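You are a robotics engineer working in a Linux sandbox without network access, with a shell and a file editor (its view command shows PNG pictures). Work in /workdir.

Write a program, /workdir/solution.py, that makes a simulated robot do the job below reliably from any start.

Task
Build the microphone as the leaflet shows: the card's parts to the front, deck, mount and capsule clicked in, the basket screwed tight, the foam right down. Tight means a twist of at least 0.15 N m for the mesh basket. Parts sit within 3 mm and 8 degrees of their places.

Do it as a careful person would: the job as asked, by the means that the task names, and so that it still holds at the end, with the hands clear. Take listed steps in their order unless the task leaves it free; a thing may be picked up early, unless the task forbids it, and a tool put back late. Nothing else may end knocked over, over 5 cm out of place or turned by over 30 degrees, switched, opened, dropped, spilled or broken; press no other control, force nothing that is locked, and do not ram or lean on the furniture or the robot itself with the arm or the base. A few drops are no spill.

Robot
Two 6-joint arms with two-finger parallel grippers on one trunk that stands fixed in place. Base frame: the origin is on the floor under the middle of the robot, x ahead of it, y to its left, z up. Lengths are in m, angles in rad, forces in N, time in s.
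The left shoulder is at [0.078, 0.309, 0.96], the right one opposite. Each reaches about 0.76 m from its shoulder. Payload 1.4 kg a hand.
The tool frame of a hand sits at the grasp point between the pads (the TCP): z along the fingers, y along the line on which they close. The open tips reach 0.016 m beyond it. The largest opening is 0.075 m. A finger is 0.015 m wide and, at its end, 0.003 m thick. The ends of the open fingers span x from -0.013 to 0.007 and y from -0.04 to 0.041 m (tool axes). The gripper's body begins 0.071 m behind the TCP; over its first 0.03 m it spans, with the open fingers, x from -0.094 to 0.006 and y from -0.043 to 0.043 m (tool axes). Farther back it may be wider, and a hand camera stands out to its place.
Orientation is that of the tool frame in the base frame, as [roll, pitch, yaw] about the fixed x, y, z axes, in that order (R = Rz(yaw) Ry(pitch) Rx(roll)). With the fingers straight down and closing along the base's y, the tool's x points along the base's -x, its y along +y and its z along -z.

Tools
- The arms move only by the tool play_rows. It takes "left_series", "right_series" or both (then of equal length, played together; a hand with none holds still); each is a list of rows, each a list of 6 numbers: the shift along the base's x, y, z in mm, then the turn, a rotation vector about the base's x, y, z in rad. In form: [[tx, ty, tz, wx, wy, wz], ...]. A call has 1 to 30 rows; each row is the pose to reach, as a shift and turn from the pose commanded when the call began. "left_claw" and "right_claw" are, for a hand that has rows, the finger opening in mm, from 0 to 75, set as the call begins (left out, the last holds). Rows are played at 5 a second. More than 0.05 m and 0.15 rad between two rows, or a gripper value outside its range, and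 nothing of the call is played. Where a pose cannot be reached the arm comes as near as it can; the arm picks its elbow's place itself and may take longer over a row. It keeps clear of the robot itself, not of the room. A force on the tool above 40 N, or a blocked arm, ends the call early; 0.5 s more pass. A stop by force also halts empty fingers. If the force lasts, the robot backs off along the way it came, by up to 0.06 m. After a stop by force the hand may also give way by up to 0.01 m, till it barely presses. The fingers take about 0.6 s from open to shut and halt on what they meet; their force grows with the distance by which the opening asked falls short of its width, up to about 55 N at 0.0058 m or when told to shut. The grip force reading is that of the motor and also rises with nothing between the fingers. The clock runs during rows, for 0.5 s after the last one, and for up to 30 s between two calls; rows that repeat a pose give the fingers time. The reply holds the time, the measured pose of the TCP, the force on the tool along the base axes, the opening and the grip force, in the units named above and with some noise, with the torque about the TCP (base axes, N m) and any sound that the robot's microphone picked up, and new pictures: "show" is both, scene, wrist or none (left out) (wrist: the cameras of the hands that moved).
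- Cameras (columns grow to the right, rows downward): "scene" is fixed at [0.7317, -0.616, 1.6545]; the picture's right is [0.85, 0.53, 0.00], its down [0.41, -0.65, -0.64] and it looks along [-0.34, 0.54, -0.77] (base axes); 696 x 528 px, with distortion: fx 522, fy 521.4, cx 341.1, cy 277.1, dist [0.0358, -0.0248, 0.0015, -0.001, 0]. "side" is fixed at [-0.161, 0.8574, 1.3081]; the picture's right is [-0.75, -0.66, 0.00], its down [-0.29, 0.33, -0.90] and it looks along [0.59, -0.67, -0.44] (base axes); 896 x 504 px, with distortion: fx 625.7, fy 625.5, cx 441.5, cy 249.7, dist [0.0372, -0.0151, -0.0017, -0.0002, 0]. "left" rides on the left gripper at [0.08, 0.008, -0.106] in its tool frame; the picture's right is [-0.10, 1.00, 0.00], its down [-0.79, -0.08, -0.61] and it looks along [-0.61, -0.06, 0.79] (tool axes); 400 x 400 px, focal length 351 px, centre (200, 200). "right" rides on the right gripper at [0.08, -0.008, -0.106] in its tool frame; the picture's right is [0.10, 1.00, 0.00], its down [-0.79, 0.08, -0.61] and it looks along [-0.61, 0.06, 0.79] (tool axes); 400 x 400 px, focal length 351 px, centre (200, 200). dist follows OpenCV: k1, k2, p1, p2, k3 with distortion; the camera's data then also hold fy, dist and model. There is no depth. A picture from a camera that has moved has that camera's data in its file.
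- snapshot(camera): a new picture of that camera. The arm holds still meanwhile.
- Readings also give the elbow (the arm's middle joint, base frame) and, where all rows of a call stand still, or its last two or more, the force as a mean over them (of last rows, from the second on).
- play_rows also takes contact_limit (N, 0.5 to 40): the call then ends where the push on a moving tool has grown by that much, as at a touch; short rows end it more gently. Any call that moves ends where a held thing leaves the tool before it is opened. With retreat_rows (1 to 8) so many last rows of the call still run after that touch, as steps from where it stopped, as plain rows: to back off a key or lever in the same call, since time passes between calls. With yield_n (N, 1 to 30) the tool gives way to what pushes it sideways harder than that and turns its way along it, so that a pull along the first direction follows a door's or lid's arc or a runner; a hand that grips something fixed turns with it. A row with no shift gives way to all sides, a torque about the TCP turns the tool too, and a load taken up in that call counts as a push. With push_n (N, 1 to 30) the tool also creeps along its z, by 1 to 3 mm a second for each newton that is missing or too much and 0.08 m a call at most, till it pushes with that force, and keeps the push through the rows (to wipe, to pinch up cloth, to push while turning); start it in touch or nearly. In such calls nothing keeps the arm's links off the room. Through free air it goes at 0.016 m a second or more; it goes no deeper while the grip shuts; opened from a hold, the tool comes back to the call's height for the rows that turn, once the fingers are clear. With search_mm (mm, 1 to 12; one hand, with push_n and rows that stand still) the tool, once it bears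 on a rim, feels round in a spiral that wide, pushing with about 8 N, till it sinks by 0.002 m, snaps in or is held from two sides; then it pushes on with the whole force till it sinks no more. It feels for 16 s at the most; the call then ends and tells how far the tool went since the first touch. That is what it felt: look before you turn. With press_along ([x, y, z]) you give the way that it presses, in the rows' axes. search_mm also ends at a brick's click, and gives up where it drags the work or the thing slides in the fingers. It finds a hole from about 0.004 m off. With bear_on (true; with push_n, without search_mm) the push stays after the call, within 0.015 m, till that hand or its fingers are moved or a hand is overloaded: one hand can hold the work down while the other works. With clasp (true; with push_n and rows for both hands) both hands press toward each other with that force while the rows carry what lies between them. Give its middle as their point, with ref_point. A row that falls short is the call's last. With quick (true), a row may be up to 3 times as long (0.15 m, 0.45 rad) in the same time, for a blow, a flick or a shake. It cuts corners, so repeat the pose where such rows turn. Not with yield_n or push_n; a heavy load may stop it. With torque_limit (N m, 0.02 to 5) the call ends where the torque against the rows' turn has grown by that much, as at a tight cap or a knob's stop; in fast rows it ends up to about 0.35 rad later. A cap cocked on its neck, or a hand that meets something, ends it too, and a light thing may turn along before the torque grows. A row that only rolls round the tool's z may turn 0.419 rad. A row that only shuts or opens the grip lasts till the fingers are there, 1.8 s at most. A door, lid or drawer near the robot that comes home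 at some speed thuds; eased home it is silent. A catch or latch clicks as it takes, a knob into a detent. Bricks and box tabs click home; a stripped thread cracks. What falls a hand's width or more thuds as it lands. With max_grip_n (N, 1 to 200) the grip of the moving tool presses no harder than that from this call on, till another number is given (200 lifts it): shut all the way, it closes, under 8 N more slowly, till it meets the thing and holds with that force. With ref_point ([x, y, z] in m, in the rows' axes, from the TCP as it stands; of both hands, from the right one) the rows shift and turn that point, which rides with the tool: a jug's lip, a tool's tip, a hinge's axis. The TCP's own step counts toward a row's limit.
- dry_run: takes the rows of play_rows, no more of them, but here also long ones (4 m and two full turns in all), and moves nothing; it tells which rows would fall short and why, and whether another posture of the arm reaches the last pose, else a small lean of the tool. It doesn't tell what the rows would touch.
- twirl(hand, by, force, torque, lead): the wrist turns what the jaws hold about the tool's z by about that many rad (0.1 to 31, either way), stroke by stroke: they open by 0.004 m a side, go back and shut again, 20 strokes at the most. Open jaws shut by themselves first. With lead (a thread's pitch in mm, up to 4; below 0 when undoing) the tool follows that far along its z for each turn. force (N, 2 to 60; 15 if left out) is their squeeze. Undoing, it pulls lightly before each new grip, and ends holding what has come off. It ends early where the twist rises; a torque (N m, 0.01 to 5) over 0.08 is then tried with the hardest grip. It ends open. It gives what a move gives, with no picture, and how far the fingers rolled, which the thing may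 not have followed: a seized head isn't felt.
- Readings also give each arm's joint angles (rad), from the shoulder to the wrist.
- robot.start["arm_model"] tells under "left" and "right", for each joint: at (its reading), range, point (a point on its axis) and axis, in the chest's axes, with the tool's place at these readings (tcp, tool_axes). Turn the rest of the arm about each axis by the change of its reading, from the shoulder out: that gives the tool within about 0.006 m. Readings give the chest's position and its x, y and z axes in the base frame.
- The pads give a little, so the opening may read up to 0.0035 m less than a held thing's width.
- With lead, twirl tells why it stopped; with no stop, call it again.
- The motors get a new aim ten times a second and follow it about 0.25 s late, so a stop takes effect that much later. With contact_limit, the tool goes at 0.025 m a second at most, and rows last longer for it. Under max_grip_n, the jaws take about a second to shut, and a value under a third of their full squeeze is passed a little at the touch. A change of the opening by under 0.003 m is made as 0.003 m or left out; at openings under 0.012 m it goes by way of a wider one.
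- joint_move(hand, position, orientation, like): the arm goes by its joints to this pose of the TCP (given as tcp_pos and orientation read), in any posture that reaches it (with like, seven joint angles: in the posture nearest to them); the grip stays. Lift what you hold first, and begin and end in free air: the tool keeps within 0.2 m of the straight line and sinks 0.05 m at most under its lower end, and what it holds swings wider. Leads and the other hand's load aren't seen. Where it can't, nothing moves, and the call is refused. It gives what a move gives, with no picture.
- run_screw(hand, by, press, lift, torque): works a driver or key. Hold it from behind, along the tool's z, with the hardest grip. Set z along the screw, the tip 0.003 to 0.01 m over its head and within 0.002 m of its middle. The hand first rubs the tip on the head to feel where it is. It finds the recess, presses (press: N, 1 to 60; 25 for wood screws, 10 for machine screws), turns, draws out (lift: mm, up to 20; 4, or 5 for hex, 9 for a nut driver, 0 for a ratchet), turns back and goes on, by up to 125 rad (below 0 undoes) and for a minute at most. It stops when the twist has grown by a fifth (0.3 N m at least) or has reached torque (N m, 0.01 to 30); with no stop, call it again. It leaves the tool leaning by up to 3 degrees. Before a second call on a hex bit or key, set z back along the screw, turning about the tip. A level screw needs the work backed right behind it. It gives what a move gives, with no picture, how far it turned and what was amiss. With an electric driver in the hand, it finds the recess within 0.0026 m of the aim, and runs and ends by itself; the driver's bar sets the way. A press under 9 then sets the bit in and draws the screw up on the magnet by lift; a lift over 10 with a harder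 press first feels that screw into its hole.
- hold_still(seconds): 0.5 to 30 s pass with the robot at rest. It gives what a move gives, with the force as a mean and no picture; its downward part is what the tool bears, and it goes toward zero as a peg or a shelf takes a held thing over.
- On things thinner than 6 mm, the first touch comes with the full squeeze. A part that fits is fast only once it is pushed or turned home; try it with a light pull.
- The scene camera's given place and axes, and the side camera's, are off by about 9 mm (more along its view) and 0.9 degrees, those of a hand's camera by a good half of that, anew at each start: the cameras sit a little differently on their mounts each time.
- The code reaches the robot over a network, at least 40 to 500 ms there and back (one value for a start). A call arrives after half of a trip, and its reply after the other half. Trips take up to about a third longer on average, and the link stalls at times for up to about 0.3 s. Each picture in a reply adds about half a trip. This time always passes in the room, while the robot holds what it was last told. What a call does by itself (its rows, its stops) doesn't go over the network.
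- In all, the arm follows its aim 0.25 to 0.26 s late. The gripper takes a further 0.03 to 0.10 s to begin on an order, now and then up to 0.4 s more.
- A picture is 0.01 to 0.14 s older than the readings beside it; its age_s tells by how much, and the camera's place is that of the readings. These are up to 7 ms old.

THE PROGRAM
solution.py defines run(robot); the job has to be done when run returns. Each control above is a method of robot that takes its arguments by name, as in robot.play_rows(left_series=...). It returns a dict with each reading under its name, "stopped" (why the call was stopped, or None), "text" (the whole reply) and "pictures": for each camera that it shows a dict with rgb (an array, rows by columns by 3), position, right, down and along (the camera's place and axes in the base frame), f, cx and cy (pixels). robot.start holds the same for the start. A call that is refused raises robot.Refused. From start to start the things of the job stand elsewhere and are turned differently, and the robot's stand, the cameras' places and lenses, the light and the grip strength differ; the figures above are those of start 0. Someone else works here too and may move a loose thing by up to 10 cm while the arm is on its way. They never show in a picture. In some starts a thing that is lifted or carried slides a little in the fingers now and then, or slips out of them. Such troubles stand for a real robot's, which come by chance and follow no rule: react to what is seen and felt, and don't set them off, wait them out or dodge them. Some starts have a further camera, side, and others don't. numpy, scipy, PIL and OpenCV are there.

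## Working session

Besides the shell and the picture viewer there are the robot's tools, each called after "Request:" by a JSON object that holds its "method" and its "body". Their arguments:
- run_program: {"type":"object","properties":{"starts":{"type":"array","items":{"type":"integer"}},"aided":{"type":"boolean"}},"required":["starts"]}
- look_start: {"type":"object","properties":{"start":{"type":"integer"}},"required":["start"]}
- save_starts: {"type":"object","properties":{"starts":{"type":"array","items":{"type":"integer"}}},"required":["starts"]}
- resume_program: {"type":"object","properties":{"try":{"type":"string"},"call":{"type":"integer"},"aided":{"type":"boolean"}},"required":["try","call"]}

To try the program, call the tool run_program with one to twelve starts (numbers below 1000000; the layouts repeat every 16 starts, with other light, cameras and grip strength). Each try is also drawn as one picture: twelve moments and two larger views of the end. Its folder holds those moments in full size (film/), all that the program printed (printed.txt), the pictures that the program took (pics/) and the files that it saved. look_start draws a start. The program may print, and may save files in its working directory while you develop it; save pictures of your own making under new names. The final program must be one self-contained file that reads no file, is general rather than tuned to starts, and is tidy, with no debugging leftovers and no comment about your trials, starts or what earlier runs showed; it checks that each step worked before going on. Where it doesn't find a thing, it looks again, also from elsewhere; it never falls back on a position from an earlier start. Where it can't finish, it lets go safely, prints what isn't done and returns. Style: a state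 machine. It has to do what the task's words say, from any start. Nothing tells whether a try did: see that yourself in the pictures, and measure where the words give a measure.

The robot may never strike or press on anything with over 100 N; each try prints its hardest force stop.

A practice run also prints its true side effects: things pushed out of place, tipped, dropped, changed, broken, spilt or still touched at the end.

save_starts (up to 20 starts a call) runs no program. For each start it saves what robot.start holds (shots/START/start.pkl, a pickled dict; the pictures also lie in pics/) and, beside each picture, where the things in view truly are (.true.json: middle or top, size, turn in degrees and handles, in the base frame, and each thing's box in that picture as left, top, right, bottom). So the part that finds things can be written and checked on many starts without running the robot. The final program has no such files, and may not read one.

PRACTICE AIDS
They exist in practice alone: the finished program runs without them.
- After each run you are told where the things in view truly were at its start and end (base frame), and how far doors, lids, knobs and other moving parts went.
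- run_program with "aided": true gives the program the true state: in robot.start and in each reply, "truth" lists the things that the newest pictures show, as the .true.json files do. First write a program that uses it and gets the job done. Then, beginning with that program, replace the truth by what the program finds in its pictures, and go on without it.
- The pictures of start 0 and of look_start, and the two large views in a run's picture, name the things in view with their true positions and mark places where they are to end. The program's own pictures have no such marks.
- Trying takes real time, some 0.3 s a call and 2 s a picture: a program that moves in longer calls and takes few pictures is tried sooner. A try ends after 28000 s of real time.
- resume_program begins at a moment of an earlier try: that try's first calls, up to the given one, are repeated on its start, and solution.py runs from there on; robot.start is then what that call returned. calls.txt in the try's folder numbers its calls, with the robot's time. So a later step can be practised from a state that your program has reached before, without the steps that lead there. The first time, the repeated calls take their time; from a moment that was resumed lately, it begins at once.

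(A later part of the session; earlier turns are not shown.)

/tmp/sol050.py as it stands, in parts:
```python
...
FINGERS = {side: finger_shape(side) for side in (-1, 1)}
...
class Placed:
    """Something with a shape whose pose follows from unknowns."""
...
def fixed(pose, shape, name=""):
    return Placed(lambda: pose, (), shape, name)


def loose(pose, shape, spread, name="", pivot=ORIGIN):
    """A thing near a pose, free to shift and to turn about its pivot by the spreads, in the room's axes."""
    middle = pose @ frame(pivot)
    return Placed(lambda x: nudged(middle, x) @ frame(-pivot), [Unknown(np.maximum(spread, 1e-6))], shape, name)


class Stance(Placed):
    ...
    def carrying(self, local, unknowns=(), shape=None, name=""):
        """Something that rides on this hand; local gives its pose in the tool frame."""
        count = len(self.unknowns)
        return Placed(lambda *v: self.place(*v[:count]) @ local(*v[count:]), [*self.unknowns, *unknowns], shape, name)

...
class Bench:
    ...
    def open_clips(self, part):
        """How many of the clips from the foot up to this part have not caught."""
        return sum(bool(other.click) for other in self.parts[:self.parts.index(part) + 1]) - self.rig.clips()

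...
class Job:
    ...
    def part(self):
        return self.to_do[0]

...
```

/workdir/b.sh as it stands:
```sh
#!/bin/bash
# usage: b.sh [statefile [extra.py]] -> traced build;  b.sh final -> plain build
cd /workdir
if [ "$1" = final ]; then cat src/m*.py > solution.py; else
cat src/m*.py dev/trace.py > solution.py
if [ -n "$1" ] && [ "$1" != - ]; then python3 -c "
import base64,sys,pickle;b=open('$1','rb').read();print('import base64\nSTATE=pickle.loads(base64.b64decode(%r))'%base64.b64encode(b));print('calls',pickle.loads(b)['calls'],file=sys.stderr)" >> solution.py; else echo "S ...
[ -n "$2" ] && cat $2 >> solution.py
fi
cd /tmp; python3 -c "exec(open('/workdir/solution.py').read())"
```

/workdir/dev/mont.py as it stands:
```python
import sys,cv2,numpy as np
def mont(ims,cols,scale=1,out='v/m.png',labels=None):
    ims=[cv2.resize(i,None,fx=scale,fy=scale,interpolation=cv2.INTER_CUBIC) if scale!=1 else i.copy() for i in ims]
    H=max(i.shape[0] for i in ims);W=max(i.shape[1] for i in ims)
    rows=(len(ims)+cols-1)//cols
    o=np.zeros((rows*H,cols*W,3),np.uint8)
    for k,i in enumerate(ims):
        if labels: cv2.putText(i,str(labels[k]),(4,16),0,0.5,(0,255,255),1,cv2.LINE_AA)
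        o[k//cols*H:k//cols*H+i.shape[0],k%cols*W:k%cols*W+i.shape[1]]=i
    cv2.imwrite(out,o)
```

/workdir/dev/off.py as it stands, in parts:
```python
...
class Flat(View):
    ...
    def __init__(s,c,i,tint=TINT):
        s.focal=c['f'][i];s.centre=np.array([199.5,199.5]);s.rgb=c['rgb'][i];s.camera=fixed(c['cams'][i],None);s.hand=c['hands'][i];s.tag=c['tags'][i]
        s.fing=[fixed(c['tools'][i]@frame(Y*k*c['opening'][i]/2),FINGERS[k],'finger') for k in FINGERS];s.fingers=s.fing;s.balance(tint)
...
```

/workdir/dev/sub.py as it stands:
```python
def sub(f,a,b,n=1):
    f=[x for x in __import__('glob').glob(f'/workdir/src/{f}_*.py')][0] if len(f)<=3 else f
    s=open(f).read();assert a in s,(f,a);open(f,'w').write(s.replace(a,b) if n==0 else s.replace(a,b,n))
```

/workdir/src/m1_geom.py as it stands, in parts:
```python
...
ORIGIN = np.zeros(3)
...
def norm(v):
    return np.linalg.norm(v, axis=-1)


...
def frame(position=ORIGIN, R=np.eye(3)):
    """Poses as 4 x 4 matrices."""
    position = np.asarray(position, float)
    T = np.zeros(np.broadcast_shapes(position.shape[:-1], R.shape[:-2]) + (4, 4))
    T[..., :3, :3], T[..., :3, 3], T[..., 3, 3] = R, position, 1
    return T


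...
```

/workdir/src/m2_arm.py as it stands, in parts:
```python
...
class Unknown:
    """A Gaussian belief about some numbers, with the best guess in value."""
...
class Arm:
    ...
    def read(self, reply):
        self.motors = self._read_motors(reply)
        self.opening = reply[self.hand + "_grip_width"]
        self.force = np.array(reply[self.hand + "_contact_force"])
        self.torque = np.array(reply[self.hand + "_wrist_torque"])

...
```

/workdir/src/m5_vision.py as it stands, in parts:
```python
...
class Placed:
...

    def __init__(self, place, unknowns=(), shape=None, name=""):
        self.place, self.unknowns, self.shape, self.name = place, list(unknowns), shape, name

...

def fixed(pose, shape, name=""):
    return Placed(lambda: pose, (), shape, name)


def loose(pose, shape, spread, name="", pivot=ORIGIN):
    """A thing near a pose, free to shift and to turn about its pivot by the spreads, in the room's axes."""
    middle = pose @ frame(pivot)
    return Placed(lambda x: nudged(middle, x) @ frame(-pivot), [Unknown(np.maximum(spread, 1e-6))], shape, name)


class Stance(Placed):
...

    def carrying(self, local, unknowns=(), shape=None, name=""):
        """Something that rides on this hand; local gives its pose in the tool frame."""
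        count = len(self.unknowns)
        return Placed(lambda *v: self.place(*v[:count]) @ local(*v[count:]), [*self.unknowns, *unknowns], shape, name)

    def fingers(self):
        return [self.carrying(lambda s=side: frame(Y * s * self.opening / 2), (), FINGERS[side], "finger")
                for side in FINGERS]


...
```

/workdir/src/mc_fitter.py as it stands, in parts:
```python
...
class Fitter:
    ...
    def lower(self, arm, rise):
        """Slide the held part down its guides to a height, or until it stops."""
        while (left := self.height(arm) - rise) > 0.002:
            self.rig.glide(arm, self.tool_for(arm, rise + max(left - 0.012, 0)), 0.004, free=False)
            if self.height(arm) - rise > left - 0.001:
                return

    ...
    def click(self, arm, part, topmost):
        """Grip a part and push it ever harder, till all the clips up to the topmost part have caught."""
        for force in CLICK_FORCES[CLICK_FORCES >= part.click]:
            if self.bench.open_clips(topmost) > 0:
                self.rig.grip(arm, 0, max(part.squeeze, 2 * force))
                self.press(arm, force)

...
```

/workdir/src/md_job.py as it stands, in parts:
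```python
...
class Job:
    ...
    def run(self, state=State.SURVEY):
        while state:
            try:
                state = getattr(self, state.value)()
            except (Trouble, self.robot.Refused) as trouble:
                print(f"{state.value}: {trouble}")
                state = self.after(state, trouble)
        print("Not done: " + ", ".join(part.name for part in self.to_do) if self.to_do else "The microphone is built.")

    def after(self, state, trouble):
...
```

```bash
cd /workdir && cat src/m6_parts.py; sed -n 1,150p src/mc_fitter.py | sed -n '1,7p;29,102p;136,152p'; grep -n "name" dev/trace.py | head -20
```

```text
# ----------------------------------------------------------------------------- the kit

ALL_ROUND = np.arange(12) * np.pi / 6
ACROSS_WIDTH, ACROSS_FACES = np.array([0.5, -0.5]) * np.pi, np.array([0, np.pi])
TIP_HALF = 0.0068


class Holds(NamedTuple):
    """Tool poses in a part's frame, with the width between the fingers and a penalty for each."""
    poses: np.ndarray
    widths: np.ndarray
    penalties: np.ndarray


def hold_poses(azimuth, tilt, along, height):
    """Tool poses with the middle of the fingertips at a height, and so far beyond the part's axis."""
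    axes = tool_axes(azimuth, tilt)
    tips = np.stack(np.broadcast_arrays(along * np.cos(azimuth), along * np.sin(azimuth), height), -1)
    return frame(tips - axes[..., 2] * FINGER_TIP, axes)


def hold_rows(width, azimuth, tilt, along, height, penalty):
    return [(pose, width / 1e3, penalty) for pose in hold_poses(azimuth, tilt, along, height)]


def from_above(width, azimuths, floor, overlap, penalty=0.0):
    """Holds whose fingers come down to a floor and cover so much of the part above it; lengths in mm."""
    azimuth, tilt = grid(azimuths, np.radians(np.arange(-30, 51, 10)))
    along = overlap / 2e3 * np.tan(tilt - 0.3)
    return hold_rows(width, azimuth, tilt, along, floor / 1e3 + TIP_HALF * np.abs(np.sin(tilt)), penalty)


def from_aside(width, azimuths, height, past, penalty=0.0, sides=(-1, 1)):
    """Holds whose fingers reach so far past the part's axis at a height; lengths in mm."""
    azimuth, side, tilt = grid(azimuths, sides, np.radians(np.arange(50, 111, 10)))
    along = side * (past / 1e3 - TIP_HALF * np.abs(np.cos(tilt)))
    return hold_rows(width, azimuth, side * tilt, along, np.full(len(tilt), height / 1e3), penalty)


def moved(holds, motions, penalty=0.0):
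    """The holds, and their images under motions that leave the gripped faces the same."""
    return holds + [(motion @ pose, width, own + penalty) for motion in motions for pose, width, own in holds]


def post(radius, low, high, pose=np.eye(4)):
    return Block(pose @ frame(Z * (low + high) / 2e3), np.array([radius, radius, (high - low) / 2]) / 1e3, True)


def brick(x, y, z):
    return box_between(*np.transpose([limits(extent) for extent in (x, y, z)]) / 1e3)


def tipped(shape, angle=90, roll=0):
    """The pose of a shape on the ground at the origin, rolled about its axis and then tipped forward; in degrees."""
    pose = turned(X, np.radians(angle)) @ turned(Z, np.radians(roll)) @ frame(-shape.centre)
    return shifted(pose, -Z * transform(pose, shape.corners)[:, 2].min())


class Mark:
    """A dark rectangle in a round face at the top of a part, and the turns that change nothing else; in mm."""

    def __init__(self, half, surround, height, contrast, turns):
        points = np.transpose(grid(*(np.linspace(-a, a, 19) for a in surround), [height]))
        points = points[norm(points[:, :2] / surround) <= 1]
        inside = (np.abs(points[:, :2]) < half).all(1)
        self.points, self.weights = points / 1e3, ~inside / (~inside).sum() - inside / inside.sum()
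        self.area, self.contrast, self.turns = 4e-6 * np.prod(half), contrast, np.array(turns)


class Ends:
    """Tells a part's ends apart: in like patches of points on the one, the brightness is rougher than a limit.

    flip turns the part end for end, and so takes these patches to the smooth end.
    """

    def __init__(self, patches, normals, limit, flip):
        self.patches, self.normals, self.limit, self.flip = patches / 1e3, normals, limit, flip
        trends = np.c_[np.ones(patches.shape[1]), patches[0]]
        self.without_trend = np.eye(len(trends)) - trends @ np.linalg.pinv(trends, 1e-9)

    def _roughness(self, view, scene, pose):
        local = inverse(view.camera.pose()) @ pose
        points = transform(local, self.patches.reshape(-1, 3)).reshape(self.patches.shape)
        pixels, middles = view.project(points), points.mean(1)
        depth = cast(view.rays(pixels.reshape(-1, 2)), scene)[0].reshape(pixels.shape[:2])
        facing = -((self.normals @ local[:3, :3].T) * unit(middles)).sum(1)
        shown = (view.shows(pixels) & (depth > points[..., 2] - 0.004)).all(1) & (facing > np.maximum(0.35, 8 * norm(middles) ** 2))
        if pixels[shown, :, 0].size < 40:
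            return 0.0
        brightness = np.log(read_pixels(view.image.mean(2), pixels[shown]) + 0.06)
        return np.log((brightness @ self.without_trend).std(1).mean() / self.limit + 0.01)

    def evidence(self, views, things, pose):
        """Above 0 where the views speak for this pose, below 0 where they have the part end for end."""
        scenes = [(view, scene_in(view, [*things, *view.fingers])) for view in views]
        return sum(self._roughness(*scene, pose) - self._roughness(*scene, pose @ self.flip) for scene in scenes)


class Part:
    """One part of the microphone: how it looks, how to hold it and where it belongs.

    turns lists the poses that leave it unchanged, rests the ways it is laid on level ground, leans the other
    ways it may lie there, nests its places on the board. It sits on its base at the height seat. On the way there it passes the mouths of its guides at
    those heights above the seat, and from engaged downward it stays in them by itself; all three in mm.
    It is gripped with the force squeeze, or only up to its width if that is 0, and clicks in at the force click.
    """

    def __init__(self, name, shape, hull, holds, turns, rests, base=None, seat=0, mouths=(0,), engaged=0, squeeze=25,
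                 click=0, weight=0, nests=(), leans=(), mark=None, ends=None):
        self.name, self.shape, self.hull, self.turns, self.rests = name, shape, hull, np.array(turns), rests
        self.holds = Holds(*map(np.array, zip(*holds)))
        self.base, self.seat, self.mouths, self.engaged = base, seat / 1e3, np.array(mouths) / 1e3, engaged / 1e3
        self.squeeze, self.click, self.weight = squeeze, click, weight
        self.nests, self.leans, self.mark, self.ends = nests, leans, mark, ends
        self.skin = np.vstack([block.skin() for block in hull])
        self.round = len(turns) > 2
        self.pose = None

    def home(self):
        return self.base.pose @ frame(Z * self.seat)

    def middle(self):
        return transform(self.pose, self.shape.centre)

    def is_guided(self):
        """Whether the part stands in line with its home, no higher than the first of its mouths."""
        if not self.base or self.base.pose is None or self.pose is None:
            return False
        local = inverse(self.home()) @ self.likest(self.pose, self.home())
        return norm(local[:2, 3]) < 0.008 and local[2, 2] > 0.95 and -0.006 < local[2, 3] < self.mouths[0] + 0.004

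    def rise(self):
        """How far the part stands above its home."""
        return (inverse(self.home()) @ self.likest(self.pose, self.home()))[2, 3]

    def way_home(self):
        """Poses on the part's way down through its guides."""
        return self.home() @ frame(Z * np.arange(0, self.mouths[0] + 0.003, 0.002)[:, None])

    def balls(self, pose):
        return np.c_[transform(pose, self.skin), np.zeros(len(self.skin))]

    def likest(self, pose, model):
        """The same pose of the part, described as nearly like a model pose as its symmetry allows."""
        poses = pose @ self.turns
        pose = poses[(poses[:, :3, :3] * model[:3, :3]).sum((1, 2)).argmax()]
        return pose @ turned(Z, heading((inverse(pose) @ model)[:2, 0])) if self.round else pose


def end_for_end(length):
    return frame(Z * length / 1e3, about(X, np.pi))


def kit():
    """The parts in the leaflet's order."""
    standing, half_turns, all_turns = np.eye(4), turned(Z, ACROSS_FACES), turned(Z, ALL_ROUND)
    disc = frame(Z * 0.0273)
    slot = np.transpose(grid(np.linspace(-5.6, 5.6, 15), np.linspace(-3, 3, 9), [29]))
    outward = about(Z, np.arange(48) * np.pi / 24)[..., 0]
    mesh = 22.4 * outward[:, None] + Z * np.linspace(56, 64, 9)[:, None]
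    foot = Part("foot", FOOT,
                [post(56, 0, 16.3), post(23, 16.3, 54), *(brick(x, 4.4, (54, 128)) for x in ((13.5, 18.4), (-18.4, -13.5)))],
                from_above(36.8, ACROSS_WIDTH, 98, 24), [standing], [standing], squeeze=55, weight=13.3)
    card = Part("card", CARD, [brick(16, 1.2, (0, 66)), brick(9.6, (-12.4, 0), (12, 43.4))],
                from_above(2.4, ACROSS_FACES, 52, 12) + from_above(32, ACROSS_WIDTH, 42, 20, 0.5)
                + [hold for height in (8, 15, 22, 30, 37, 44)
                   for hold in from_aside(32, ACROSS_WIDTH, height, min(7, 14.8 - height / 4.1), abs(height - 37) / 40)],
                [standing], [tipped(CARD, 104), tipped(CARD, -90)],
                foot, 54, [74], 57, 20, nests=frame(RACK_PLACE, about(Z, ACROSS_WIDTH)),
                leans=[tipped(CARD, 52), tipped(CARD, 90, 58), tipped(CARD, 90, -58)])
    tube = Part("tube", TUBE, [post(23, 0, 80)],
                moved(from_above(45.8, ALL_ROUND, 54, 24) + from_above(45.8, ALL_ROUND, 65, 13, 1.5)
                      + from_aside(45.8, ALL_ROUND, 56, 12), [end_for_end(79.7)]),
                [*all_turns, *(all_turns @ end_for_end(79.7))], [standing, tipped(TUBE)], foot, 48, [80, 6])
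    deck = Part("deck", DECK, [post(23, 0, 15.2), post(19.6, 15.2, 21.6)], from_above(45.6, ALL_ROUND, 8, 8),
                half_turns, [standing], tube, 74, [6], 2, 55, 24,
                leans=[tipped(DECK, 180)], mark=Mark((8.3, 5.8), (10.3, 10.3), 21, 0.4, turned(Z, np.radians(np.arange(-90, 90, 1.5)))))
    mount = Part("mount", MOUNT, [brick(8, 5.5, (0, 29))],
                 from_above(16, ACROSS_WIDTH, 16, 12) + from_above(11, ACROSS_FACES, 16, 12)
                 + moved(from_aside(16, ACROSS_WIDTH, 21, 3.7) + from_aside(11, ACROSS_FACES, 21, 6), [end_for_end(29)]),
                 half_turns, [standing, tipped(MOUNT), tipped(MOUNT, 90, 90)], deck, 10, [12], 5, 50, 18,
                 mark=Mark((4.3, 1.7), (7.5, 4.6), 29, 0.25, [standing, end_for_end(29)]),
                 ends=Ends(slot[None], Z[None], 0.085, end_for_end(29)))
    capsule = Part("capsule", CAPSULE, [post(16, -4.8, 4.8, disc @ turned(X, np.pi / 2)), brick(7, 4.7, (0, 13))],
                   from_above(32, ACROSS_WIDTH, 19, 16) + from_above(9.6, ACROSS_FACES, 24, 16, 0.5)
                   + moved(from_aside(32, ACROSS_WIDTH, 27, 3),
                           disc @ turned(Y, np.radians([-40, -20, 20, 40, 140, 160, 180, 200, 220])) @ inverse(disc), 1.0),
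                   half_turns, [tipped(CAPSULE)], mount, 21, [8], 4, 40, 18,
                   nests=[frame(HOLDER_PLACE + Z * 0.0035, about(Z, np.pi / 2))])
    basket = Part("basket", BASKET, [post(23, 0, 70)],
                  from_above(45, ALL_ROUND, 40, 20) + moved(from_aside(45, ALL_ROUND, 42, 12), [end_for_end(66)]),
                  all_turns, [standing, tipped(BASKET)], deck, 16, [59, 5.6], 6.5, 14,
                  ends=Ends(mesh, outward, 0.13, end_for_end(68)))
    foam = Part("foam", FOAM, [post(29, 0, 64)], from_above(57.6, ALL_ROUND, 30, 20) + from_aside(57.6, ALL_ROUND, 35, 14),
                all_turns, [standing, tipped(FOAM)], basket, 16, [54], 46, 0)
    return [foot, card, tube, deck, mount, capsule, basket, foam]


# ----------------------------------------------------------------------------- fitting parts

CLICK_FORCES = np.array([18, 21, 24, 28, 32])



    @staticmethod
    def pitched(arm, q, rise):
        """Joint angles from which the held part is higher by the shoulder's pitch alone."""
        return q + np.multiply.outer(rise / jacobian(q, arm.grip[:3, 3])[2, 1], np.eye(6)[1])

    def look(self, arm, stages=FROM_NEAR):
        """Measure the held part against the microphone with both cameras."""
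        self.hands.check_grip(arm)
        arms, part, stack = [arm, self.rig.other(arm)], arm.held, self.bench.beneath(arm.held)
        grip = arm.grip
        seen = self.bench.examine(arms, [part, *stack], stages=stages)
        if np.average([seen[p].quality for p in stack], weights=[seen[p].points + 1 for p in stack]) < GOOD_MATCH:
            raise Lost(self.bench.foot)
        if seen[part].quality < 0.6:
            if not self.hands.find_in_hand(arm, arms):
                raise Trouble(f"the {part.name} does not show in the hand")
            self.bench.examine(arms, [part, *stack], stages=FROM_NEAR)
        slide = difference(arm.grip, grip)
        if norm(slide[:3]) > 0.008 or norm(slide[3:]) > 0.15:
            raise Trouble(f"the {part.name} has slid in the fingers")

    def hover(self, arm, low):
        """Bring the held part over the microphone, and the other hand to watch it go down so low."""
        part = arm.held
        hover, lowest = self.tool_for(arm, part.mouths[0] + HOVER), self.tool_for(arm, low)
        self.hands.reach(arm, hover)
        mouth = transform(part.home(), Z * part.mouths[0])
        self.hands.watch(arm, mouth, [hover, lowest, backed_off(lowest, 0.04), shifted(lowest, -Z * 0.04)],
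                         mouth - transform(hover, arm.camera_seat()[:3, 3]))
        self.look(arm, FROM_AFAR)

    def align(self, arm, mouth):
        """Bring the held part to where the shoulder's pitch alone takes it into a mouth at that height."""
        def above(rise):
            return arm.pose(self.pitched(arm, arm.joints_for(self.tool_for(arm, mouth)), rise))

        self.rig.glide(arm, above(0.005), 0.004)
        for _ in range(4):
            self.rig.settle(arm, above(0.004), arm.grip[:3, 3], 0.0004, upright=0.25)
            self.look(arm)
            miss = difference(above(self.height(arm) - mouth) @ arm.grip, arm.pose() @ arm.grip)
            if norm(miss[:2]) < 0.0007 and norm(miss[3:]) < 0.035:
                return
        if norm(miss[:2]) > 0.003 or norm(miss[3:]) > 0.1:
            raise Trouble(f"the {arm.held.name} does not come into line")

    def sink(self, arm, rise):
        """Lower the held part to a height without moving it aside."""
        drop = rise - self.height(arm)
        steps = np.linspace(0, drop, 3 + int(abs(drop) / 0.002))[1:]
        self.rig.follow(arm, self.pitched(arm, arm.joints(), steps), free=False)

    def enter(self, arm, mouth):
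        """Try to get the held part into a mouth at that height."""
        for _ in range(4):
            self.align(arm, mouth)
            self.sink(arm, mouth - 0.006)
            for force in (0, 3, 6):
                if force:
                    self.press(arm, force)
                if self.height(arm) < mouth - 0.0022 - 0.0001 * force:
                    return True
            self.rig.relax(arm)
            self.sink(arm, mouth + 0.004)
        return False

    def lower(self, arm, rise):
        """Slide the held part down its guides to a height, or until it stops."""
        while (left := self.height(arm) - rise) > 0.002:
            self.rig.glide(arm, self.tool_for(arm, rise + max(left - 0.012, 0)), 0.004, free=False)
            if self.height(arm) - rise > left - 0.001:
                return

                self.sink(arm, mouth - 0.002)
        if through and part.click:
            self.push_home(arm)
        else:
            self.lower(arm, part.engaged)
            if part.click:
                self.press(arm, 3)
        self.hands.let_go(arm)

    def measure(self, part, arm):
        """See how far down its guides a part has gone."""
        seen = self.bench.examine([arm], [part, *self.bench.beneath(part)], {part: SEATING}, FROM_AFAR, part.way_home())
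        if seen[part].quality < GOOD_MATCH or not part.is_guided():
            raise Lost(part)
        part.pose = part.likest(part.pose, part.home())
13:    return {x['name']: x for x in t}
17:    LOG.append(dict(name=control, args=arguments, reply=r))
23:        if n in TRUE and norm(np.array(t['centre']) - TRUE[n]['centre']) > .002 and not (JOB[0] and JOB[0].to_do and NAMES[JOB[0].part.name] == n and (JOB[0].bench.holder(JOB[0].part) or JOB[0].part.is_guided())):
29:    T = truth(rig.reply); n = NAMES[part.name]
39:def draw_last(name):
48:    cv2.imwrite(name, np.hstack(ims), [1, 90])
54:    SH = {id(q.shape): q.name for q in self.parts}; SH.update({id(FINGERS[1]): 'f+', id(FINGERS[-1]): 'f-', id(BOARD): 'BOARD', id(RACK): 'RACK', id(HOLDER): 'HOLDER', id(LEAFLET): 'LEAFLET'})
55:    EX.append(dict(call=BASE[0] + len(LOG), part=p.name, held=bool(arm), q={k.name: tuple(v) for k, v in r.items()}, true=truth(self.rig.reply), views=[dict(hand=v.stance.arm.hand, camera=v.camera.pose(), tint=self.tint[v.stance.arm.hand],
61:    tr('  ex', 'T' * bool(len(trials)), p.name, ' '.join(f'{a * 100:.0f}/{c * 100:.0f}/{n}' for a, n, c in r.values()), f'd{d}', s)
64:def wrap(cls, name, show):
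65:    f = getattr(cls, name)
70:    setattr(cls, name, g)
72:    t = TRUE.get(NAMES[part.name]); c = transform(r.pose, part.shape.centre)
73:    return f'  find {part.name} agr{r.agreement:.2f} odds{r.odds / max(r.size, 1):.2f} n{r.size:.0f} at{c * 1e3} up{r.pose[:3, 2] * 10}' + (f" err{(c - t['centre']) * 1e3}" if t else '')
112:def _state(name):
113:    f = getattr(Job, name)
115:        tr(name.upper(), self.part.name if self.to_do else '', f"t{self.rig.reply['clock']:.0f}")
116:        if DRAW[0] and name not in ('next_part', 'survey'): pickle.dump(snapshot_of(self, name), open(f'c{BASE[0] + len(LOG):04d}_{name}.state', 'wb'))
118:    setattr(Job, name, g)
```

```bash
cd /workdir && python3 - <<'EOF'
exec(open('dev/sub.py').read())
sub('m5','''    def __init__(self, place, unknowns=(), shape=None, name=""):
        self.place, self.unknowns, self.shape, self.name = place, list(unknowns), shape, name''','''    def __init__(self, place, unknowns=(), shape=None):
        self.place, self.unknowns, self.shape = place, list(unknowns), shape''')
sub('m5','''def fixed(pose, shape, name=""):
    return Placed(lambda: pose, (), shape, name)''','''def fixed(pose, shape):
    return Placed(lambda: pose, (), shape)''')
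sub('m5','''def loose(pose, shape, spread, name="", pivot=ORIGIN):''','''def loose(pose, shape, spread, pivot=ORIGIN):''')
sub('m5','''[Unknown(np.maximum(spread, 1e-6))], shape, name)''','''[Unknown(np.maximum(spread, 1e-6))], shape)''')
sub('m5','''    def carrying(self, local, unknowns=(), shape=None, name=""):''','''    def carrying(self, local, unknowns=(), shape=None):''')
sub('m5','''[*self.unknowns, *unknowns], shape, name)''','''[*self.unknowns, *unknowns], shape)''')
sub('m5','''        return [self.carrying(lambda s=side: frame(Y * s * self.opening / 2), (), FINGERS[side], "finger")
                for side in FINGERS]''','''        return [self.carrying(lambda s=side: frame(Y * s * self.opening / 2), (), FINGERS[side]) for side in FINGERS]''')
sub('m6','''    turns lists the poses that leave it unchanged, rests the ways it is laid on level ground, leans the other
    ways it may lie there, nests its places on the board. It sits on its base at the height seat. On the way there it passes the mouths of its guides at
    those heights above the seat, and from engaged downward it stays in them by itself; all three in mm.
    It is gripped with the force squeeze, or only up to its width if that is 0, and clicks in at the force click.
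''','''    turns lists the poses that leave it unchanged, rests the ways it is laid on level ground, leans the other
    ways it may lie there, nests its places on the board. It sits on its base at the height seat. On the way
    there it passes the mouths of its guides at those heights above the seat, and from engaged downward it stays
    in them by itself; all three in mm. It is gripped with the force squeeze, or only up to its width if that
    is 0, and clicks in at the force click.
''')
EOF
grep -n "\.name\b" dev/trace.py dev/off.py | cut -c1-120; ls /workdir/*.png /tmp/*leaf* 2>/dev/null; ls runs/00[1-4]*/pics | head -50
```

```text
dev/trace.py:23:        if n in TRUE and norm(np.array(t['centre']) - TRUE[n]['centre']) > .002 and not (JOB[0] and JOB[
dev/trace.py:29:    T = truth(rig.reply); n = NAMES[part.name]
dev/trace.py:54:    SH = {id(q.shape): q.name for q in self.parts}; SH.update({id(FINGERS[1]): 'f+', id(FINGERS[-1]): 'f
dev/trace.py:55:    EX.append(dict(call=BASE[0] + len(LOG), part=p.name, held=bool(arm), q={k.name: tuple(v) for k, v in
dev/trace.py:61:    tr('  ex', 'T' * bool(len(trials)), p.name, ' '.join(f'{a * 100:.0f}/{c * 100:.0f}/{n}' for a, n, c 
dev/trace.py:72:    t = TRUE.get(NAMES[part.name]); c = transform(r.pose, part.shape.centre)
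dev/trace.py:73:    return f'  find {part.name} agr{r.agreement:.2f} odds{r.odds / max(r.size, 1):.2f} n{r.size:.0f} at{
dev/trace.py:115:        tr(name.upper(), self.part.name if self.to_do else '', f"t{self.rig.reply['clock']:.0f}")
dev/off.py:64:        S=np.zeros((len(w),m));key=getattr(tr.thing,'key',tr.thing.name)
runs/002_start0/pics:
000_left.json
000_left.png
000_right.json
000_right.png
000_scene.json
000_scene.png
000_side.json
000_side.png
001_left.json
001_left.png
002_left.json
002_left.png
003_left.json
003_left.png
008_left.json
008_left.png
011_left.json
011_left.png
015_left.json
015_left.png
019_left.json
019_left.png
024_right.json
024_right.png
028_right.json
028_right.png
032_right.json
032_right.png
036_right.json
036_right.png

runs/003_start0/pics:
000_left.json
000_left.png
000_right.json
000_right.png
000_scene.json
000_scene.png
000_side.json
000_side.png
003_left.json
003_left.png
005_left.json
005_left.png
006_left.json
006_left.png
007_left.json
007_left.png
009_left.json
```

```bash
cd /workdir && python3 - <<'EOF'
import cv2,numpy as np
ims=[cv2.imread(f'runs/002_start0/pics/{n}_left.png') for n in ('003','008','011','015')]
cv2.imwrite('/tmp/m.png',cv2.resize(np.vstack([np.hstack(ims[:2]),np.hstack(ims[2:])]),None,fx=1.4,fy=1.4,interpolation=cv2.INTER_CUBIC))
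EOF
```

```text
(no output)
```

View /tmp/m.png

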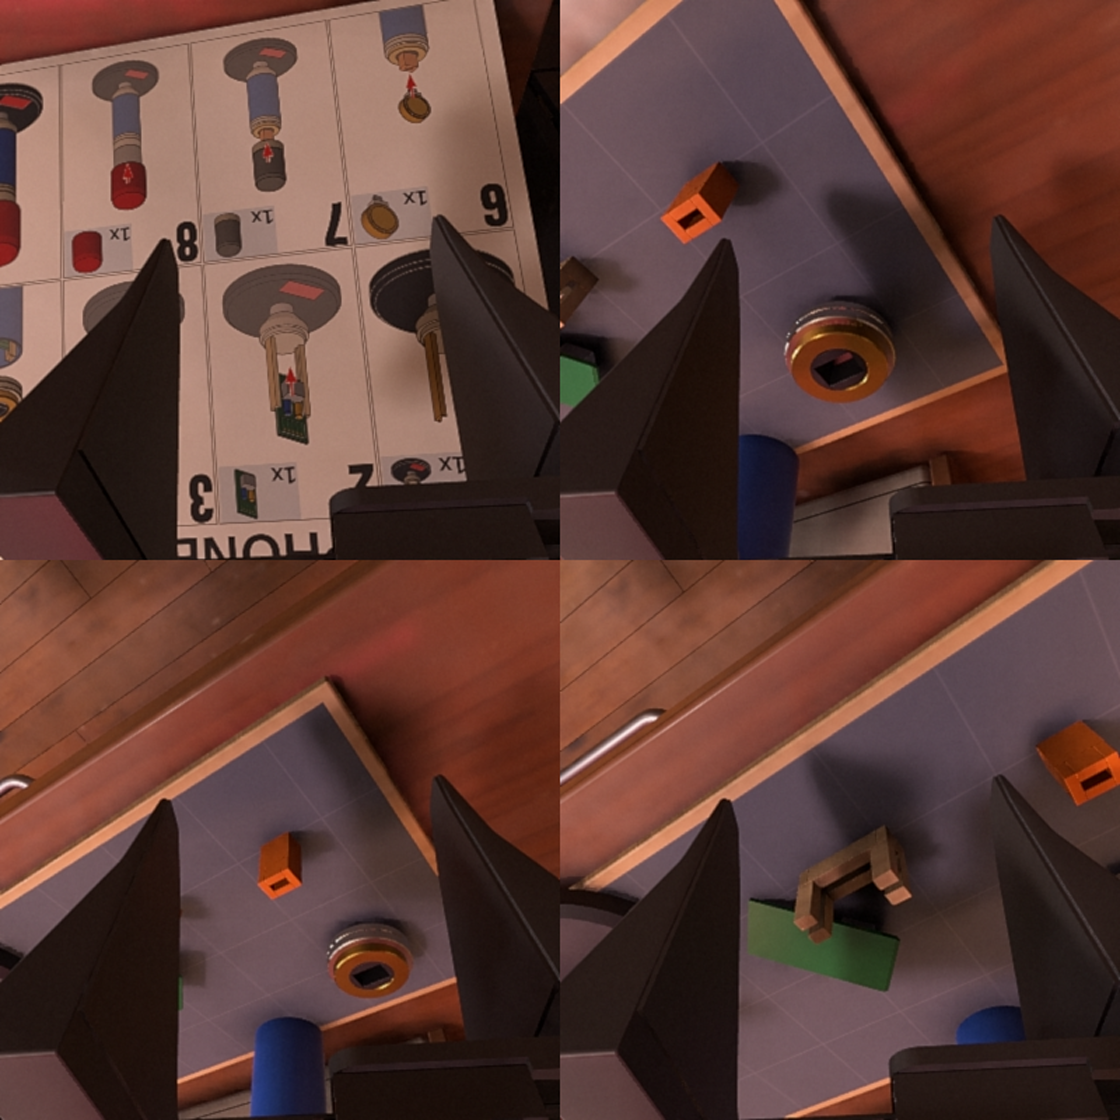

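```bash
cd /workdir && python3 - <<'EOF'
import glob,re
import numpy as np
for f in sorted(glob.glob('runs/0[345]*/trace.txt')):
    cur='';out=[]
    for l in open(f):
        m=re.match(r'(\d+) ([A-Z_]+) (\w*) t(\d+)',l)
        if m: cur=m[2].lower()+' '+m[3]
        m=re.match(r'(\d+) MOVED (.*) \[(.*)\]',l)
        if m:
            v=np.array(m[3].split(),float)
            if np.linalg.norm(v)>25 and 'foot' not in m[2] or ('foot' in m[2] and 'foot' not in cur and np.linalg.norm(v)>10): out.append(f"{m[1]}:{m[2].split()[-1]}{v.astype(int).tolist()}@{cur}")
    if out: print(f.split('/')[1],*out[:4])
EOF
```

```text
030_start2 133:basket[-48, 46, 0]@locate card
038_start3 133:deck[-58, -9, 0]@take deck
044_start47 95:tube[54, 19, 0]@take tube
045_start58 113:tube[-27, 45, 0]@take tube
048_start71 58:card[102, -59, 0]@set_down foot 58:tube[386, 92, -727]@set_down foot 87:card[34, 17, -2]@set_down foot
049_start66 183:deck[-49, -39, 0]@take deck
049_start71 88:tube[-32, -49, -779]@recover foot 89:tube[-33, 64, -7]@set_down foot
050_start69 594:hood[-81, -44, 0]@take foam
051_start83 186:deck[-8, -100, 0]@take deck
```

```bash
cd /workdir && python3 - <<'EOF'
exec(open('dev/sub.py').read())
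sub('md','''        print("Not done: " + ", ".join(part.name for part in self.to_do) if self.to_do else "The microphone is built.")
''','''        print(self.outcome())

    def outcome(self):
        if self.to_do:
            return "Not done: " + ", ".join(part.name for part in self.to_do) + "."
        if self.bench.open_clips(self.bench.parts[-1]) > 0:
            return "Not done: all parts are on, but a clip has come open."
        return "The microphone is built."
''')
EOF
./b.sh
```

```text
(no output)
```

Request:
{"method": "run_program", "body": {"starts": [89,92,93,95,87,97], "aided": true}}

```text
start 89: the program ran to its end; ended at 1672 s after 730 calls; force stops 0; side effects: none; picture: runs/052_start89/film.png
truly, at the start (base frame, m): microphone foot middle [0.404, -0.083, 0.833], turned -17.0 degrees; circuit card middle [0.432, 0.068, 0.774], turned -82.0 degrees; body tube middle [0.448, 0.252, 0.8], turned -135.0 degrees; foam hood middle [0.422, -0.4, 0.798], turned 47.0 degrees; capsule deck middle [0.511, 0.117, 0.78], turned -89.0 degrees; capsule mount middle [0.413, 0.108, 0.774], turned -35.0 degrees; microphone capsule middle [0.433, -0.234, 0.794], turned -89.0 degrees; mesh basket middle [0.51, -0.238, 0.792], turned 178.0 degrees; microphone kit board middle [0.475, -0.103, 0.779], turned -89.0 degrees; cassette deck dub button middle [0.645, -0.125, 0.826], slid to -0.0 (shut 0.0, open 0.002); cassette deck power switch middle [0.659, 0.11, 0.835], turned to 0.0 degrees (shut 0.0, open 50.0); cassette deck stop button middle [0.645, -0.085, 0.826], slid to -0.0 (shut 0.0, open 0.002); cassette deck rewind button middle [0.645, 0.035, 0.826], slid to -0.0 (shut 0.0, open 0.002); cassette deck forward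 button middle [0.645, -0.045, 0.826], slid to -0.0 (shut 0.0, open 0.002); cassette deck play button middle [0.645, -0.005, 0.826], slid to -0.0 (shut 0.0, open 0.002); cassette deck input knob middle [0.66, -0.195, 0.831], turned to 162.0 degrees (shut 0.0, open 270.0)
truly, at the end (base frame, m): microphone foot middle [0.402, -0.082, 0.833], turned 89.0 degrees; circuit card middle [0.408, -0.082, 0.856], turned 89.0 degrees; body tube middle [0.402, -0.081, 0.857], turned 109.0 degrees; foam hood middle [0.402, -0.081, 0.955], turned 169.0 degrees; capsule deck middle [0.402, -0.082, 0.902], turned -90.0 degrees; capsule mount middle [0.402, -0.082, 0.916], turned 90.0 degrees; microphone capsule middle [0.402, -0.082, 0.944], turned -91.0 degrees; mesh basket middle [0.402, -0.082, 0.942], turned 135.0 degrees; microphone leaflet middle [0.449, 0.531, 0.893], turned -90.0 degrees; microphone kit board middle [0.475, -0.103, 0.779], turned -89.0 degrees; disc writer write button middle [0.63, -0.337, 0.802], slid to -0.0 (shut 0.0, open 0.002); cable tester test button middle [0.642, 0.295, 0.807], slid to -0.0 (shut 0.0, open 0.002); disc writer verify button middle [0.63, -0.453, 0.802], slid to -0.0 (shut 0.0, open 0.002); red test lead first plug middle [0.62, 0.466, 0.766], turned 180.0 degrees
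truly, parts that move: cassette deck dub button slides from 0 (shut) to 2 (open) mm: -0 at the start, -0 to -0 on the way, -0 at the end; cassette deck power switch turns from 0 (shut) to 50 (open) degrees: 0 at the start, 0 to 0 on the way, 0 at the end; cassette deck stop button slides from 0 (shut) to 2 (open) mm: -0 at the start, -0 to -0 on the way, -0 at the end; cassette deck rewind button slides from 0 (shut) to 2 (open) mm: -0 at the start, -0 to -0 on the way, -0 at the end; cassette deck forward button slides from 0 (shut) to 2 (open) mm: -0 at the start, -0 to -0 on the way, -0 at the end; cassette deck play button slides from 0 (shut) to 2 (open) mm: -0 at the start, -0 to -0 on the way, -0 at the end; cassette deck input knob turns from 0 (shut) to 270 (open) degrees: 162 at the start, 162 to 162 on the way, 162 at the end; cable tester test button slides from 0 (shut) to 2 (open) mm: -0 at the start, -0 to -0 on the way, -0 at the end
take: a move ended early (stopped in row 11 (left hand): the held thing left the tool; the commanded pose is now the measured one)
The microphone is built.

start 92: the program ran to its end; ended at 1596 s after 721 calls; force stops 0; side effects: none; picture: runs/052_start92/film.png
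truly, at the start (base frame, m): microphone foot middle [0.558, -0.101, 0.833], turned 120.0 degrees; circuit card middle [0.436, -0.007, 0.774], turned -5.0 degrees; body tube middle [0.597, 0.022, 0.809], turned -42.0 degrees; foam hood middle [0.497, -0.385, 0.801], turned 48.0 degrees; capsule deck middle [0.525, 0.116, 0.78], turned 18.0 degrees; capsule mount middle [0.447, 0.105, 0.774], turned 136.0 degrees; microphone capsule middle [0.464, -0.246, 0.794], turned -90.0 degrees; mesh basket middle [0.534, -0.268, 0.792], turned 9.0 degrees; microphone leaflet middle [0.535, 0.437, 0.893], turned -93.0 degrees
truly, at the end (base frame, m): microphone foot middle [0.474, -0.116, 0.833], turned 88.0 degrees; circuit card middle [0.48, -0.117, 0.856], turned 88.0 degrees; body tube middle [0.474, -0.116, 0.857], turned -75.0 degrees; foam hood middle [0.475, -0.115, 0.955], turned 47.0 degrees; capsule deck middle [0.474, -0.116, 0.902], turned -92.0 degrees; capsule mount middle [0.474, -0.116, 0.916], turned 89.0 degrees; microphone capsule middle [0.474, -0.116, 0.944], turned -93.0 degrees; mesh basket middle [0.474, -0.116, 0.942], turned 76.0 degrees; microphone leaflet middle [0.535, 0.437, 0.893], turned -93.0 degrees
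truly, parts that move: cassette deck power switch turns from 0 (shut) to 50 (open) degrees: 0 at the start, 0 to 0 on the way, 0 at the end; cable tester test button slides from 0 (shut) to 2 (open) mm: -0 at the start, -0 to -0 on the way, -0 at the end; cassette deck rewind button slides from 0 (shut) to 2 (open) mm: -0 at the start, -0 to -0 on the way, -0 at the end; cassette deck forward button slides from 0 (shut) to 2 (open) mm: -0 at the start, -0 to -0 on the way, -0 at the end; cassette deck stop button slides from 0 (shut) to 2 (open) mm: -0 at the start, -0 to -0 on the way, -0 at the end; cassette deck play button slides from 0 (shut) to 2 (open) mm: -0 at the start, -0 to -0 on the way, -0 at the end; cassette deck dub button slides from 0 (shut) to 2 (open) mm: -0 at the start, -0 to -0 on the way, -0 at the end; cassette deck input knob turns from 0 (shut) to 270 (open) degrees: 162 at the start, 162 to 162 on the way, 162 at the end
The microphone is built.

start 93: the program ran to its end; ended at 1853 s after 722 calls; force stops 0; side effects: none; picture: runs/052_start93/film.png
truly, at the start (base frame, m): microphone foot middle [0.443, 0.024, 0.833], turned -2.0 degrees; circuit card middle [0.393, 0.122, 0.774], turned -153.0 degrees; body tube middle [0.405, 0.391, 0.785], turned -176.0 degrees; foam hood middle [0.31, -0.168, 0.799], turned 141.0 degrees; capsule deck middle [0.477, 0.26, 0.78], turned -83.0 degrees; capsule mount middle [0.372, 0.265, 0.783], turned -90.0 degrees; microphone capsule middle [0.375, -0.085, 0.794], turned -90.0 degrees; mesh basket middle [0.488, -0.068, 0.792], turned 79.0 degrees; microphone kit board middle [0.419, 0.046, 0.779], turned -90.0 degrees; disc writer verify button middle [0.58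, -0.353, 0.802], slid to -0.0 (shut 0.0, open 0.002); cassette deck power switch middle [0.609, 0.21, 0.835], turned to 0.0 degrees (shut 0.0, open 50.0); drum sampler erase button middle [0.585, -0.525, 0.807], slid to -0.0 (shut 0.0, open 0.002); cassette deck rewind button middle [0.595, 0.135, 0.826], slid to -0.0 (shut 0.0, open 0.002); cable tester test button middle [0.592, 0.395, 0.807], slid to -0.0 (shut 0.0, open 0.002); disc writer write button middle [0.58, -0.237, 0.802], slid to -0.0 (shut 0.0, open 0.002); cassette deck play button middle [0.595, 0.095, 0.826], slid to -0.0 (shut 0.0, open 0.002)
truly, at the end (base frame, m): microphone foot middle [0.384, 0.003, 0.833], turned 88.0 degrees; circuit card middle [0.39, 0.003, 0.856], turned 88.0 degrees; body tube middle [0.385, 0.003, 0.857], turned -140.0 degrees; foam hood middle [0.383, 0.004, 0.955], turned -168.0 degrees; capsule deck middle [0.383, 0.004, 0.902], turned -97.0 degrees; capsule mount middle [0.383, 0.004, 0.916], turned -94.0 degrees; microphone capsule middle [0.383, 0.004, 0.944], turned -94.0 degrees; mesh basket middle [0.383, 0.004, 0.942], turned 132.0 degrees; microphone leaflet middle [0.41, 0.62, 0.893], turned -92.0 degrees; disc writer verify button middle [0.58, -0.353, 0.802], slid to -0.0 (shut 0.0, open 0.002); cable tester test button middle [0.592, 0.395, 0.807], slid to -0.0 (shut 0.0, open 0.002); disc writer write button middle [0.58, -0.237, 0.802], slid to -0.0 (shut 0.0, open 0.002); drum sampler erase button middle [0.585, -0.525, 0.807], slid to -0.0 (shut 0.0, open 0.002); cassette deck power switch middle [0.609, 0.21, 0.835], turned to 0.0 degrees (shut 0.0, open 50.0); microphone kit board middle [0.419, 0.046, 0.779], turned -90.0 degrees; drum sampler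 play button middle [0.615, -0.525, 0.807], slid to -0.0 (shut 0.0, open 0.002)
truly, parts that move: disc writer verify button slides from 0 (shut) to 2 (open) mm: -0 at the start, -0 to -0 on the way, -0 at the end; cassette deck power switch turns from 0 (shut) to 50 (open) degrees: 0 at the start, 0 to 0 on the way, 0 at the end; drum sampler erase button slides from 0 (shut) to 2 (open) mm: -0 at the start, -0 to -0 on the way, -0 at the end; cassette deck rewind button slides from 0 (shut) to 2 (open) mm: -0 at the start, -0 to -0 on the way, -0 at the end; cable tester test button slides from 0 (shut) to 2 (open) mm: -0 at the start, -0 to -0 on the way, -0 at the end; disc writer write button slides from 0 (shut) to 2 (open) mm: -0 at the start, -0 to -0 on the way, -0 at the end; cassette deck play button slides from 0 (shut) to 2 (open) mm: -0 at the start, -0 to -0 on the way, -0 at the end; drum sampler play button slides from 0 (shut) to 2 (open) mm: -0 at the start, -0 to -0 on the way, -0 at the end
take: a move ended early (stopped in row 6 (left hand): the held thing left the tool; the commanded pose is now the measured one)
insert: the other hand finds no place to look from
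insert: the other hand finds no place to look from
take: the basket is the other way round
The microphone is built.

start 95: the program ran to its end; ended at 1685 s after 620 calls; force stops 0; side effects: none; picture: runs/052_start95/film.png
truly, at the start (base frame, m): microphone foot middle [0.51, 0.096, 0.833], turned -158.0 degrees; circuit card middle [0.411, 0.161, 0.802], turned -91.0 degrees; body tube middle [0.497, 0.361, 0.8], turned -69.0 degrees; foam hood middle [0.501, -0.222, 0.801], turned -153.0 degrees; capsule deck middle [0.503, 0.25, 0.78], turned -91.0 degrees; capsule mount middle [0.412, 0.259, 0.774], turned 131.0 degrees; microphone capsule middle [0.426, -0.073, 0.774], turned 76.0 degrees; mesh basket middle [0.511, -0.078, 0.792], turned 8.0 degrees; microphone kit board middle [0.46, 0.03, 0.779], turned -91.0 degrees; disc writer verify button middle [0.63, -0.353, 0.802], slid to -0.0 (shut 0.0, open 0.002); cassette deck power switch middle [0.659, 0.21, 0.835], turned to 0.0 degrees (shut 0.0, open 50.0); cassette deck rewind button middle [0.645, 0.135, 0.826], slid to -0.0 (shut 0.0, open 0.002); cassette deck play button middle [0.645, 0.095, 0.826], slid to -0.0 (shut 0.0, open 0.002); drum sampler erase button middle [0.635, -0.525, 0.807], slid to -0.0 (shut 0.0, open 0.002); cable tester test button middle [0.642, 0.395, 0.807], slid to -0.0 (shut 0.0, open 0.002); disc writer write button middle [0.63, -0.237, 0.802], slid to -0.0 (shut 0.0, open 0.002)
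truly, at the end (base frame, m): microphone foot middle [0.425, 0.031, 0.833], turned -93.0 degrees; circuit card middle [0.419, 0.032, 0.856], turned -93.0 degrees; body tube middle [0.424, 0.031, 0.857], turned 135.0 degrees; foam hood middle [0.425, 0.031, 0.955], turned -166.0 degrees; capsule deck middle [0.425, 0.031, 0.902], turned -95.0 degrees; capsule mount middle [0.425, 0.031, 0.916], turned 86.0 degrees; microphone capsule middle [0.425, 0.031, 0.944], turned 86.0 degrees; mesh basket middle [0.425, 0.031, 0.942], turned -137.0 degrees; microphone leaflet middle [0.47, 0.622, 0.893], turned -87.0 degrees; disc writer verify button middle [0.63, -0.353, 0.802], slid to -0.0 (shut 0.0, open 0.002)
truly, parts that move: disc writer verify button slides from 0 (shut) to 2 (open) mm: -0 at the start, -0 to -0 on the way, -0 at the end; cassette deck power switch turns from 0 (shut) to 50 (open) degrees: 0 at the start, 0 to 0 on the way, 0 at the end; cassette deck rewind button slides from 0 (shut) to 2 (open) mm: -0 at the start, -0 to -0 on the way, -0 at the end; cassette deck play button slides from 0 (shut) to 2 (open) mm: -0 at the start, -0 to -0 on the way, -0 at the end; drum sampler erase button slides from 0 (shut) to 2 (open) mm: -0 at the start, -0 to -0 on the way, -0 at the end; cable tester test button slides from 0 (shut) to 2 (open) mm: -0 at the start, -0 to -0 on the way, -0 at the end; disc writer write button slides from 0 (shut) to 2 (open) mm: -0 at the start, -0 to -0 on the way, -0 at the end; cassette deck forward button slides from 0 (shut) to 2 (open) mm: -0 at the start, -0 to -0 on the way, -0 at the end
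take: a move ended early (stopped in row 1 (right hand): the held thing left the tool; the commanded pose is now the measured one)
The microphone is built.

start 87: the program ran to its end; ended at 2324 s after 935 calls; force stops 0; side effects: none; picture: runs/052_start87/film.png
truly, at the start (base frame, m): microphone foot middle [0.542, -0.051, 0.833], turned -177.0 degrees; circuit card middle [0.458, 0.024, 0.774], turned -53.0 degrees; body tube middle [0.419, -0.11, 0.809], turned -13.0 degrees; foam hood middle [0.493, -0.271, 0.801], turned -159.0 degrees; capsule deck middle [0.543, 0.186, 0.78], turned -88.0 degrees; capsule mount middle [0.468, 0.168, 0.774], turned 162.0 degrees; microphone capsule middle [0.473, -0.167, 0.794], turned -88.0 degrees; mesh basket middle [0.561, -0.149, 0.792], turned 162.0 degrees; microphone leaflet middle [0.536, 0.479, 0.893], turned -87.0 degrees
truly, at the end (base frame, m): microphone foot middle [0.507, -0.048, 0.833], turned 91.0 degrees; circuit card middle [0.512, -0.047, 0.856], turned 91.0 degrees; body tube middle [0.506, -0.048, 0.857], turned 55.0 degrees; foam hood middle [0.507, -0.048, 0.955], turned -159.0 degrees; capsule deck middle [0.507, -0.048, 0.902], turned -90.0 degrees; capsule mount middle [0.507, -0.048, 0.916], turned 93.0 degrees; microphone capsule middle [0.507, -0.048, 0.944], turned -88.0 degrees; mesh basket middle [0.507, -0.048, 0.942], turned -95.0 degrees; microphone leaflet middle [0.536, 0.479, 0.893], turned -87.0 degrees
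truly, parts that move: cassette deck rewind button slides from 0 (shut) to 2 (open) mm: -0 at the start, -0 to -0 on the way, -0 at the end; cassette deck power switch turns from 0 (shut) to 50 (open) degrees: 0 at the start, 0 to 0 on the way, 0 at the end; cassette deck play button slides from 0 (shut) to 2 (open) mm: -0 at the start, -0 to -0 on the way, -0 at the end; cassette deck forward button slides from 0 (shut) to 2 (open) mm: -0 at the start, -0 to -0 on the way, -0 at the end; cassette deck stop button slides from 0 (shut) to 2 (open) mm: -0 at the start, -0 to -0 on the way, -0 at the end; cassette deck dub button slides from 0 (shut) to 2 (open) mm: -0 at the start, -0 to -0 on the way, -0 at the end; cassette deck input knob turns from 0 (shut) to 270 (open) degrees: 162 at the start, 162 to 162 on the way, 162 at the end; disc writer write button slides from 0 (shut) to 2 (open) mm: -0 at the start, -0 to -0 on the way, -0 at the end
take: a move ended early (stopped in row 7 (right hand): the held thing left the tool; the commanded pose is now the measured one)
choose: no hand has a way to move the capsule
take: the fingers do not get round the capsule
The microphone is built.

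start 97: the program ran to its end; ended at 1926 s after 887 calls; force stops 0; side effects: none; picture: runs/052_start97/film.png
truly, at the start (base frame, m): microphone foot middle [0.489, 0.032, 0.833], turned -15.0 degrees; circuit card middle [0.495, 0.178, 0.774], turned 69.0 degrees; body tube middle [0.437, 0.233, 0.809], turned -11.0 degrees; foam hood middle [0.483, -0.203, 0.801], turned -51.0 degrees; capsule deck middle [0.59, 0.204, 0.78], turned -103.0 degrees; capsule mount middle [0.486, 0.225, 0.783], turned -92.0 degrees; microphone capsule middle [0.474, -0.125, 0.794], turned -92.0 degrees; mesh basket middle [0.573, -0.114, 0.792], turned 99.0 degrees; microphone leaflet middle [0.539, 0.558, 0.893], turned -88.0 degrees; disc writer verify button middle [0.68, -0.453, 0.802], slid to -0.0 (shut 0.0, open 0.002)
truly, at the end (base frame, m): microphone foot middle [0.494, -0.014, 0.833], turned 85.0 degrees; body tube middle [0.494, -0.014, 0.857], turned -114.0 degrees; foam hood middle [0.494, -0.014, 0.955], turned 18.0 degrees; capsule deck middle [0.494, -0.014, 0.902], turned -98.0 degrees; capsule mount middle [0.494, -0.014, 0.916], turned -97.0 degrees; microphone capsule middle [0.494, -0.014, 0.944], turned -96.0 degrees; mesh basket middle [0.494, -0.014, 0.942], turned 107.0 degrees; microphone leaflet middle [0.539, 0.558, 0.893], turned -88.0 degrees
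truly, parts that move: disc writer verify button slides from 0 (shut) to 2 (open) mm: -0 at the start, -0 to -0 on the way, -0 at the end; cassette deck rewind button slides from 0 (shut) to 2 (open) mm: -0 at the start, -0 to -0 on the way, -0 at the end; cassette deck play button slides from 0 (shut) to 2 (open) mm: -0 at the start, -0 to -0 on the way, -0 at the end; cassette deck power switch turns from 0 (shut) to 50 (open) degrees: 0 at the start, 0 to 0 on the way, 0 at the end; cassette deck forward button slides from 0 (shut) to 2 (open) mm: -0 at the start, -0 to -0 on the way, -0 at the end; cassette deck stop button slides from 0 (shut) to 2 (open) mm: -0 at the start, -0 to -0 on the way, -0 at the end; cassette deck dub button slides from 0 (shut) to 2 (open) mm: -0 at the start, -0 to -0 on the way, -0 at the end; battery drawer slides from 0 (shut) to 336 (open) mm: 0 at the start, 0 to 0 on the way, 0 at the end
take: the fingers do not get round the basket
The microphone is built.
```

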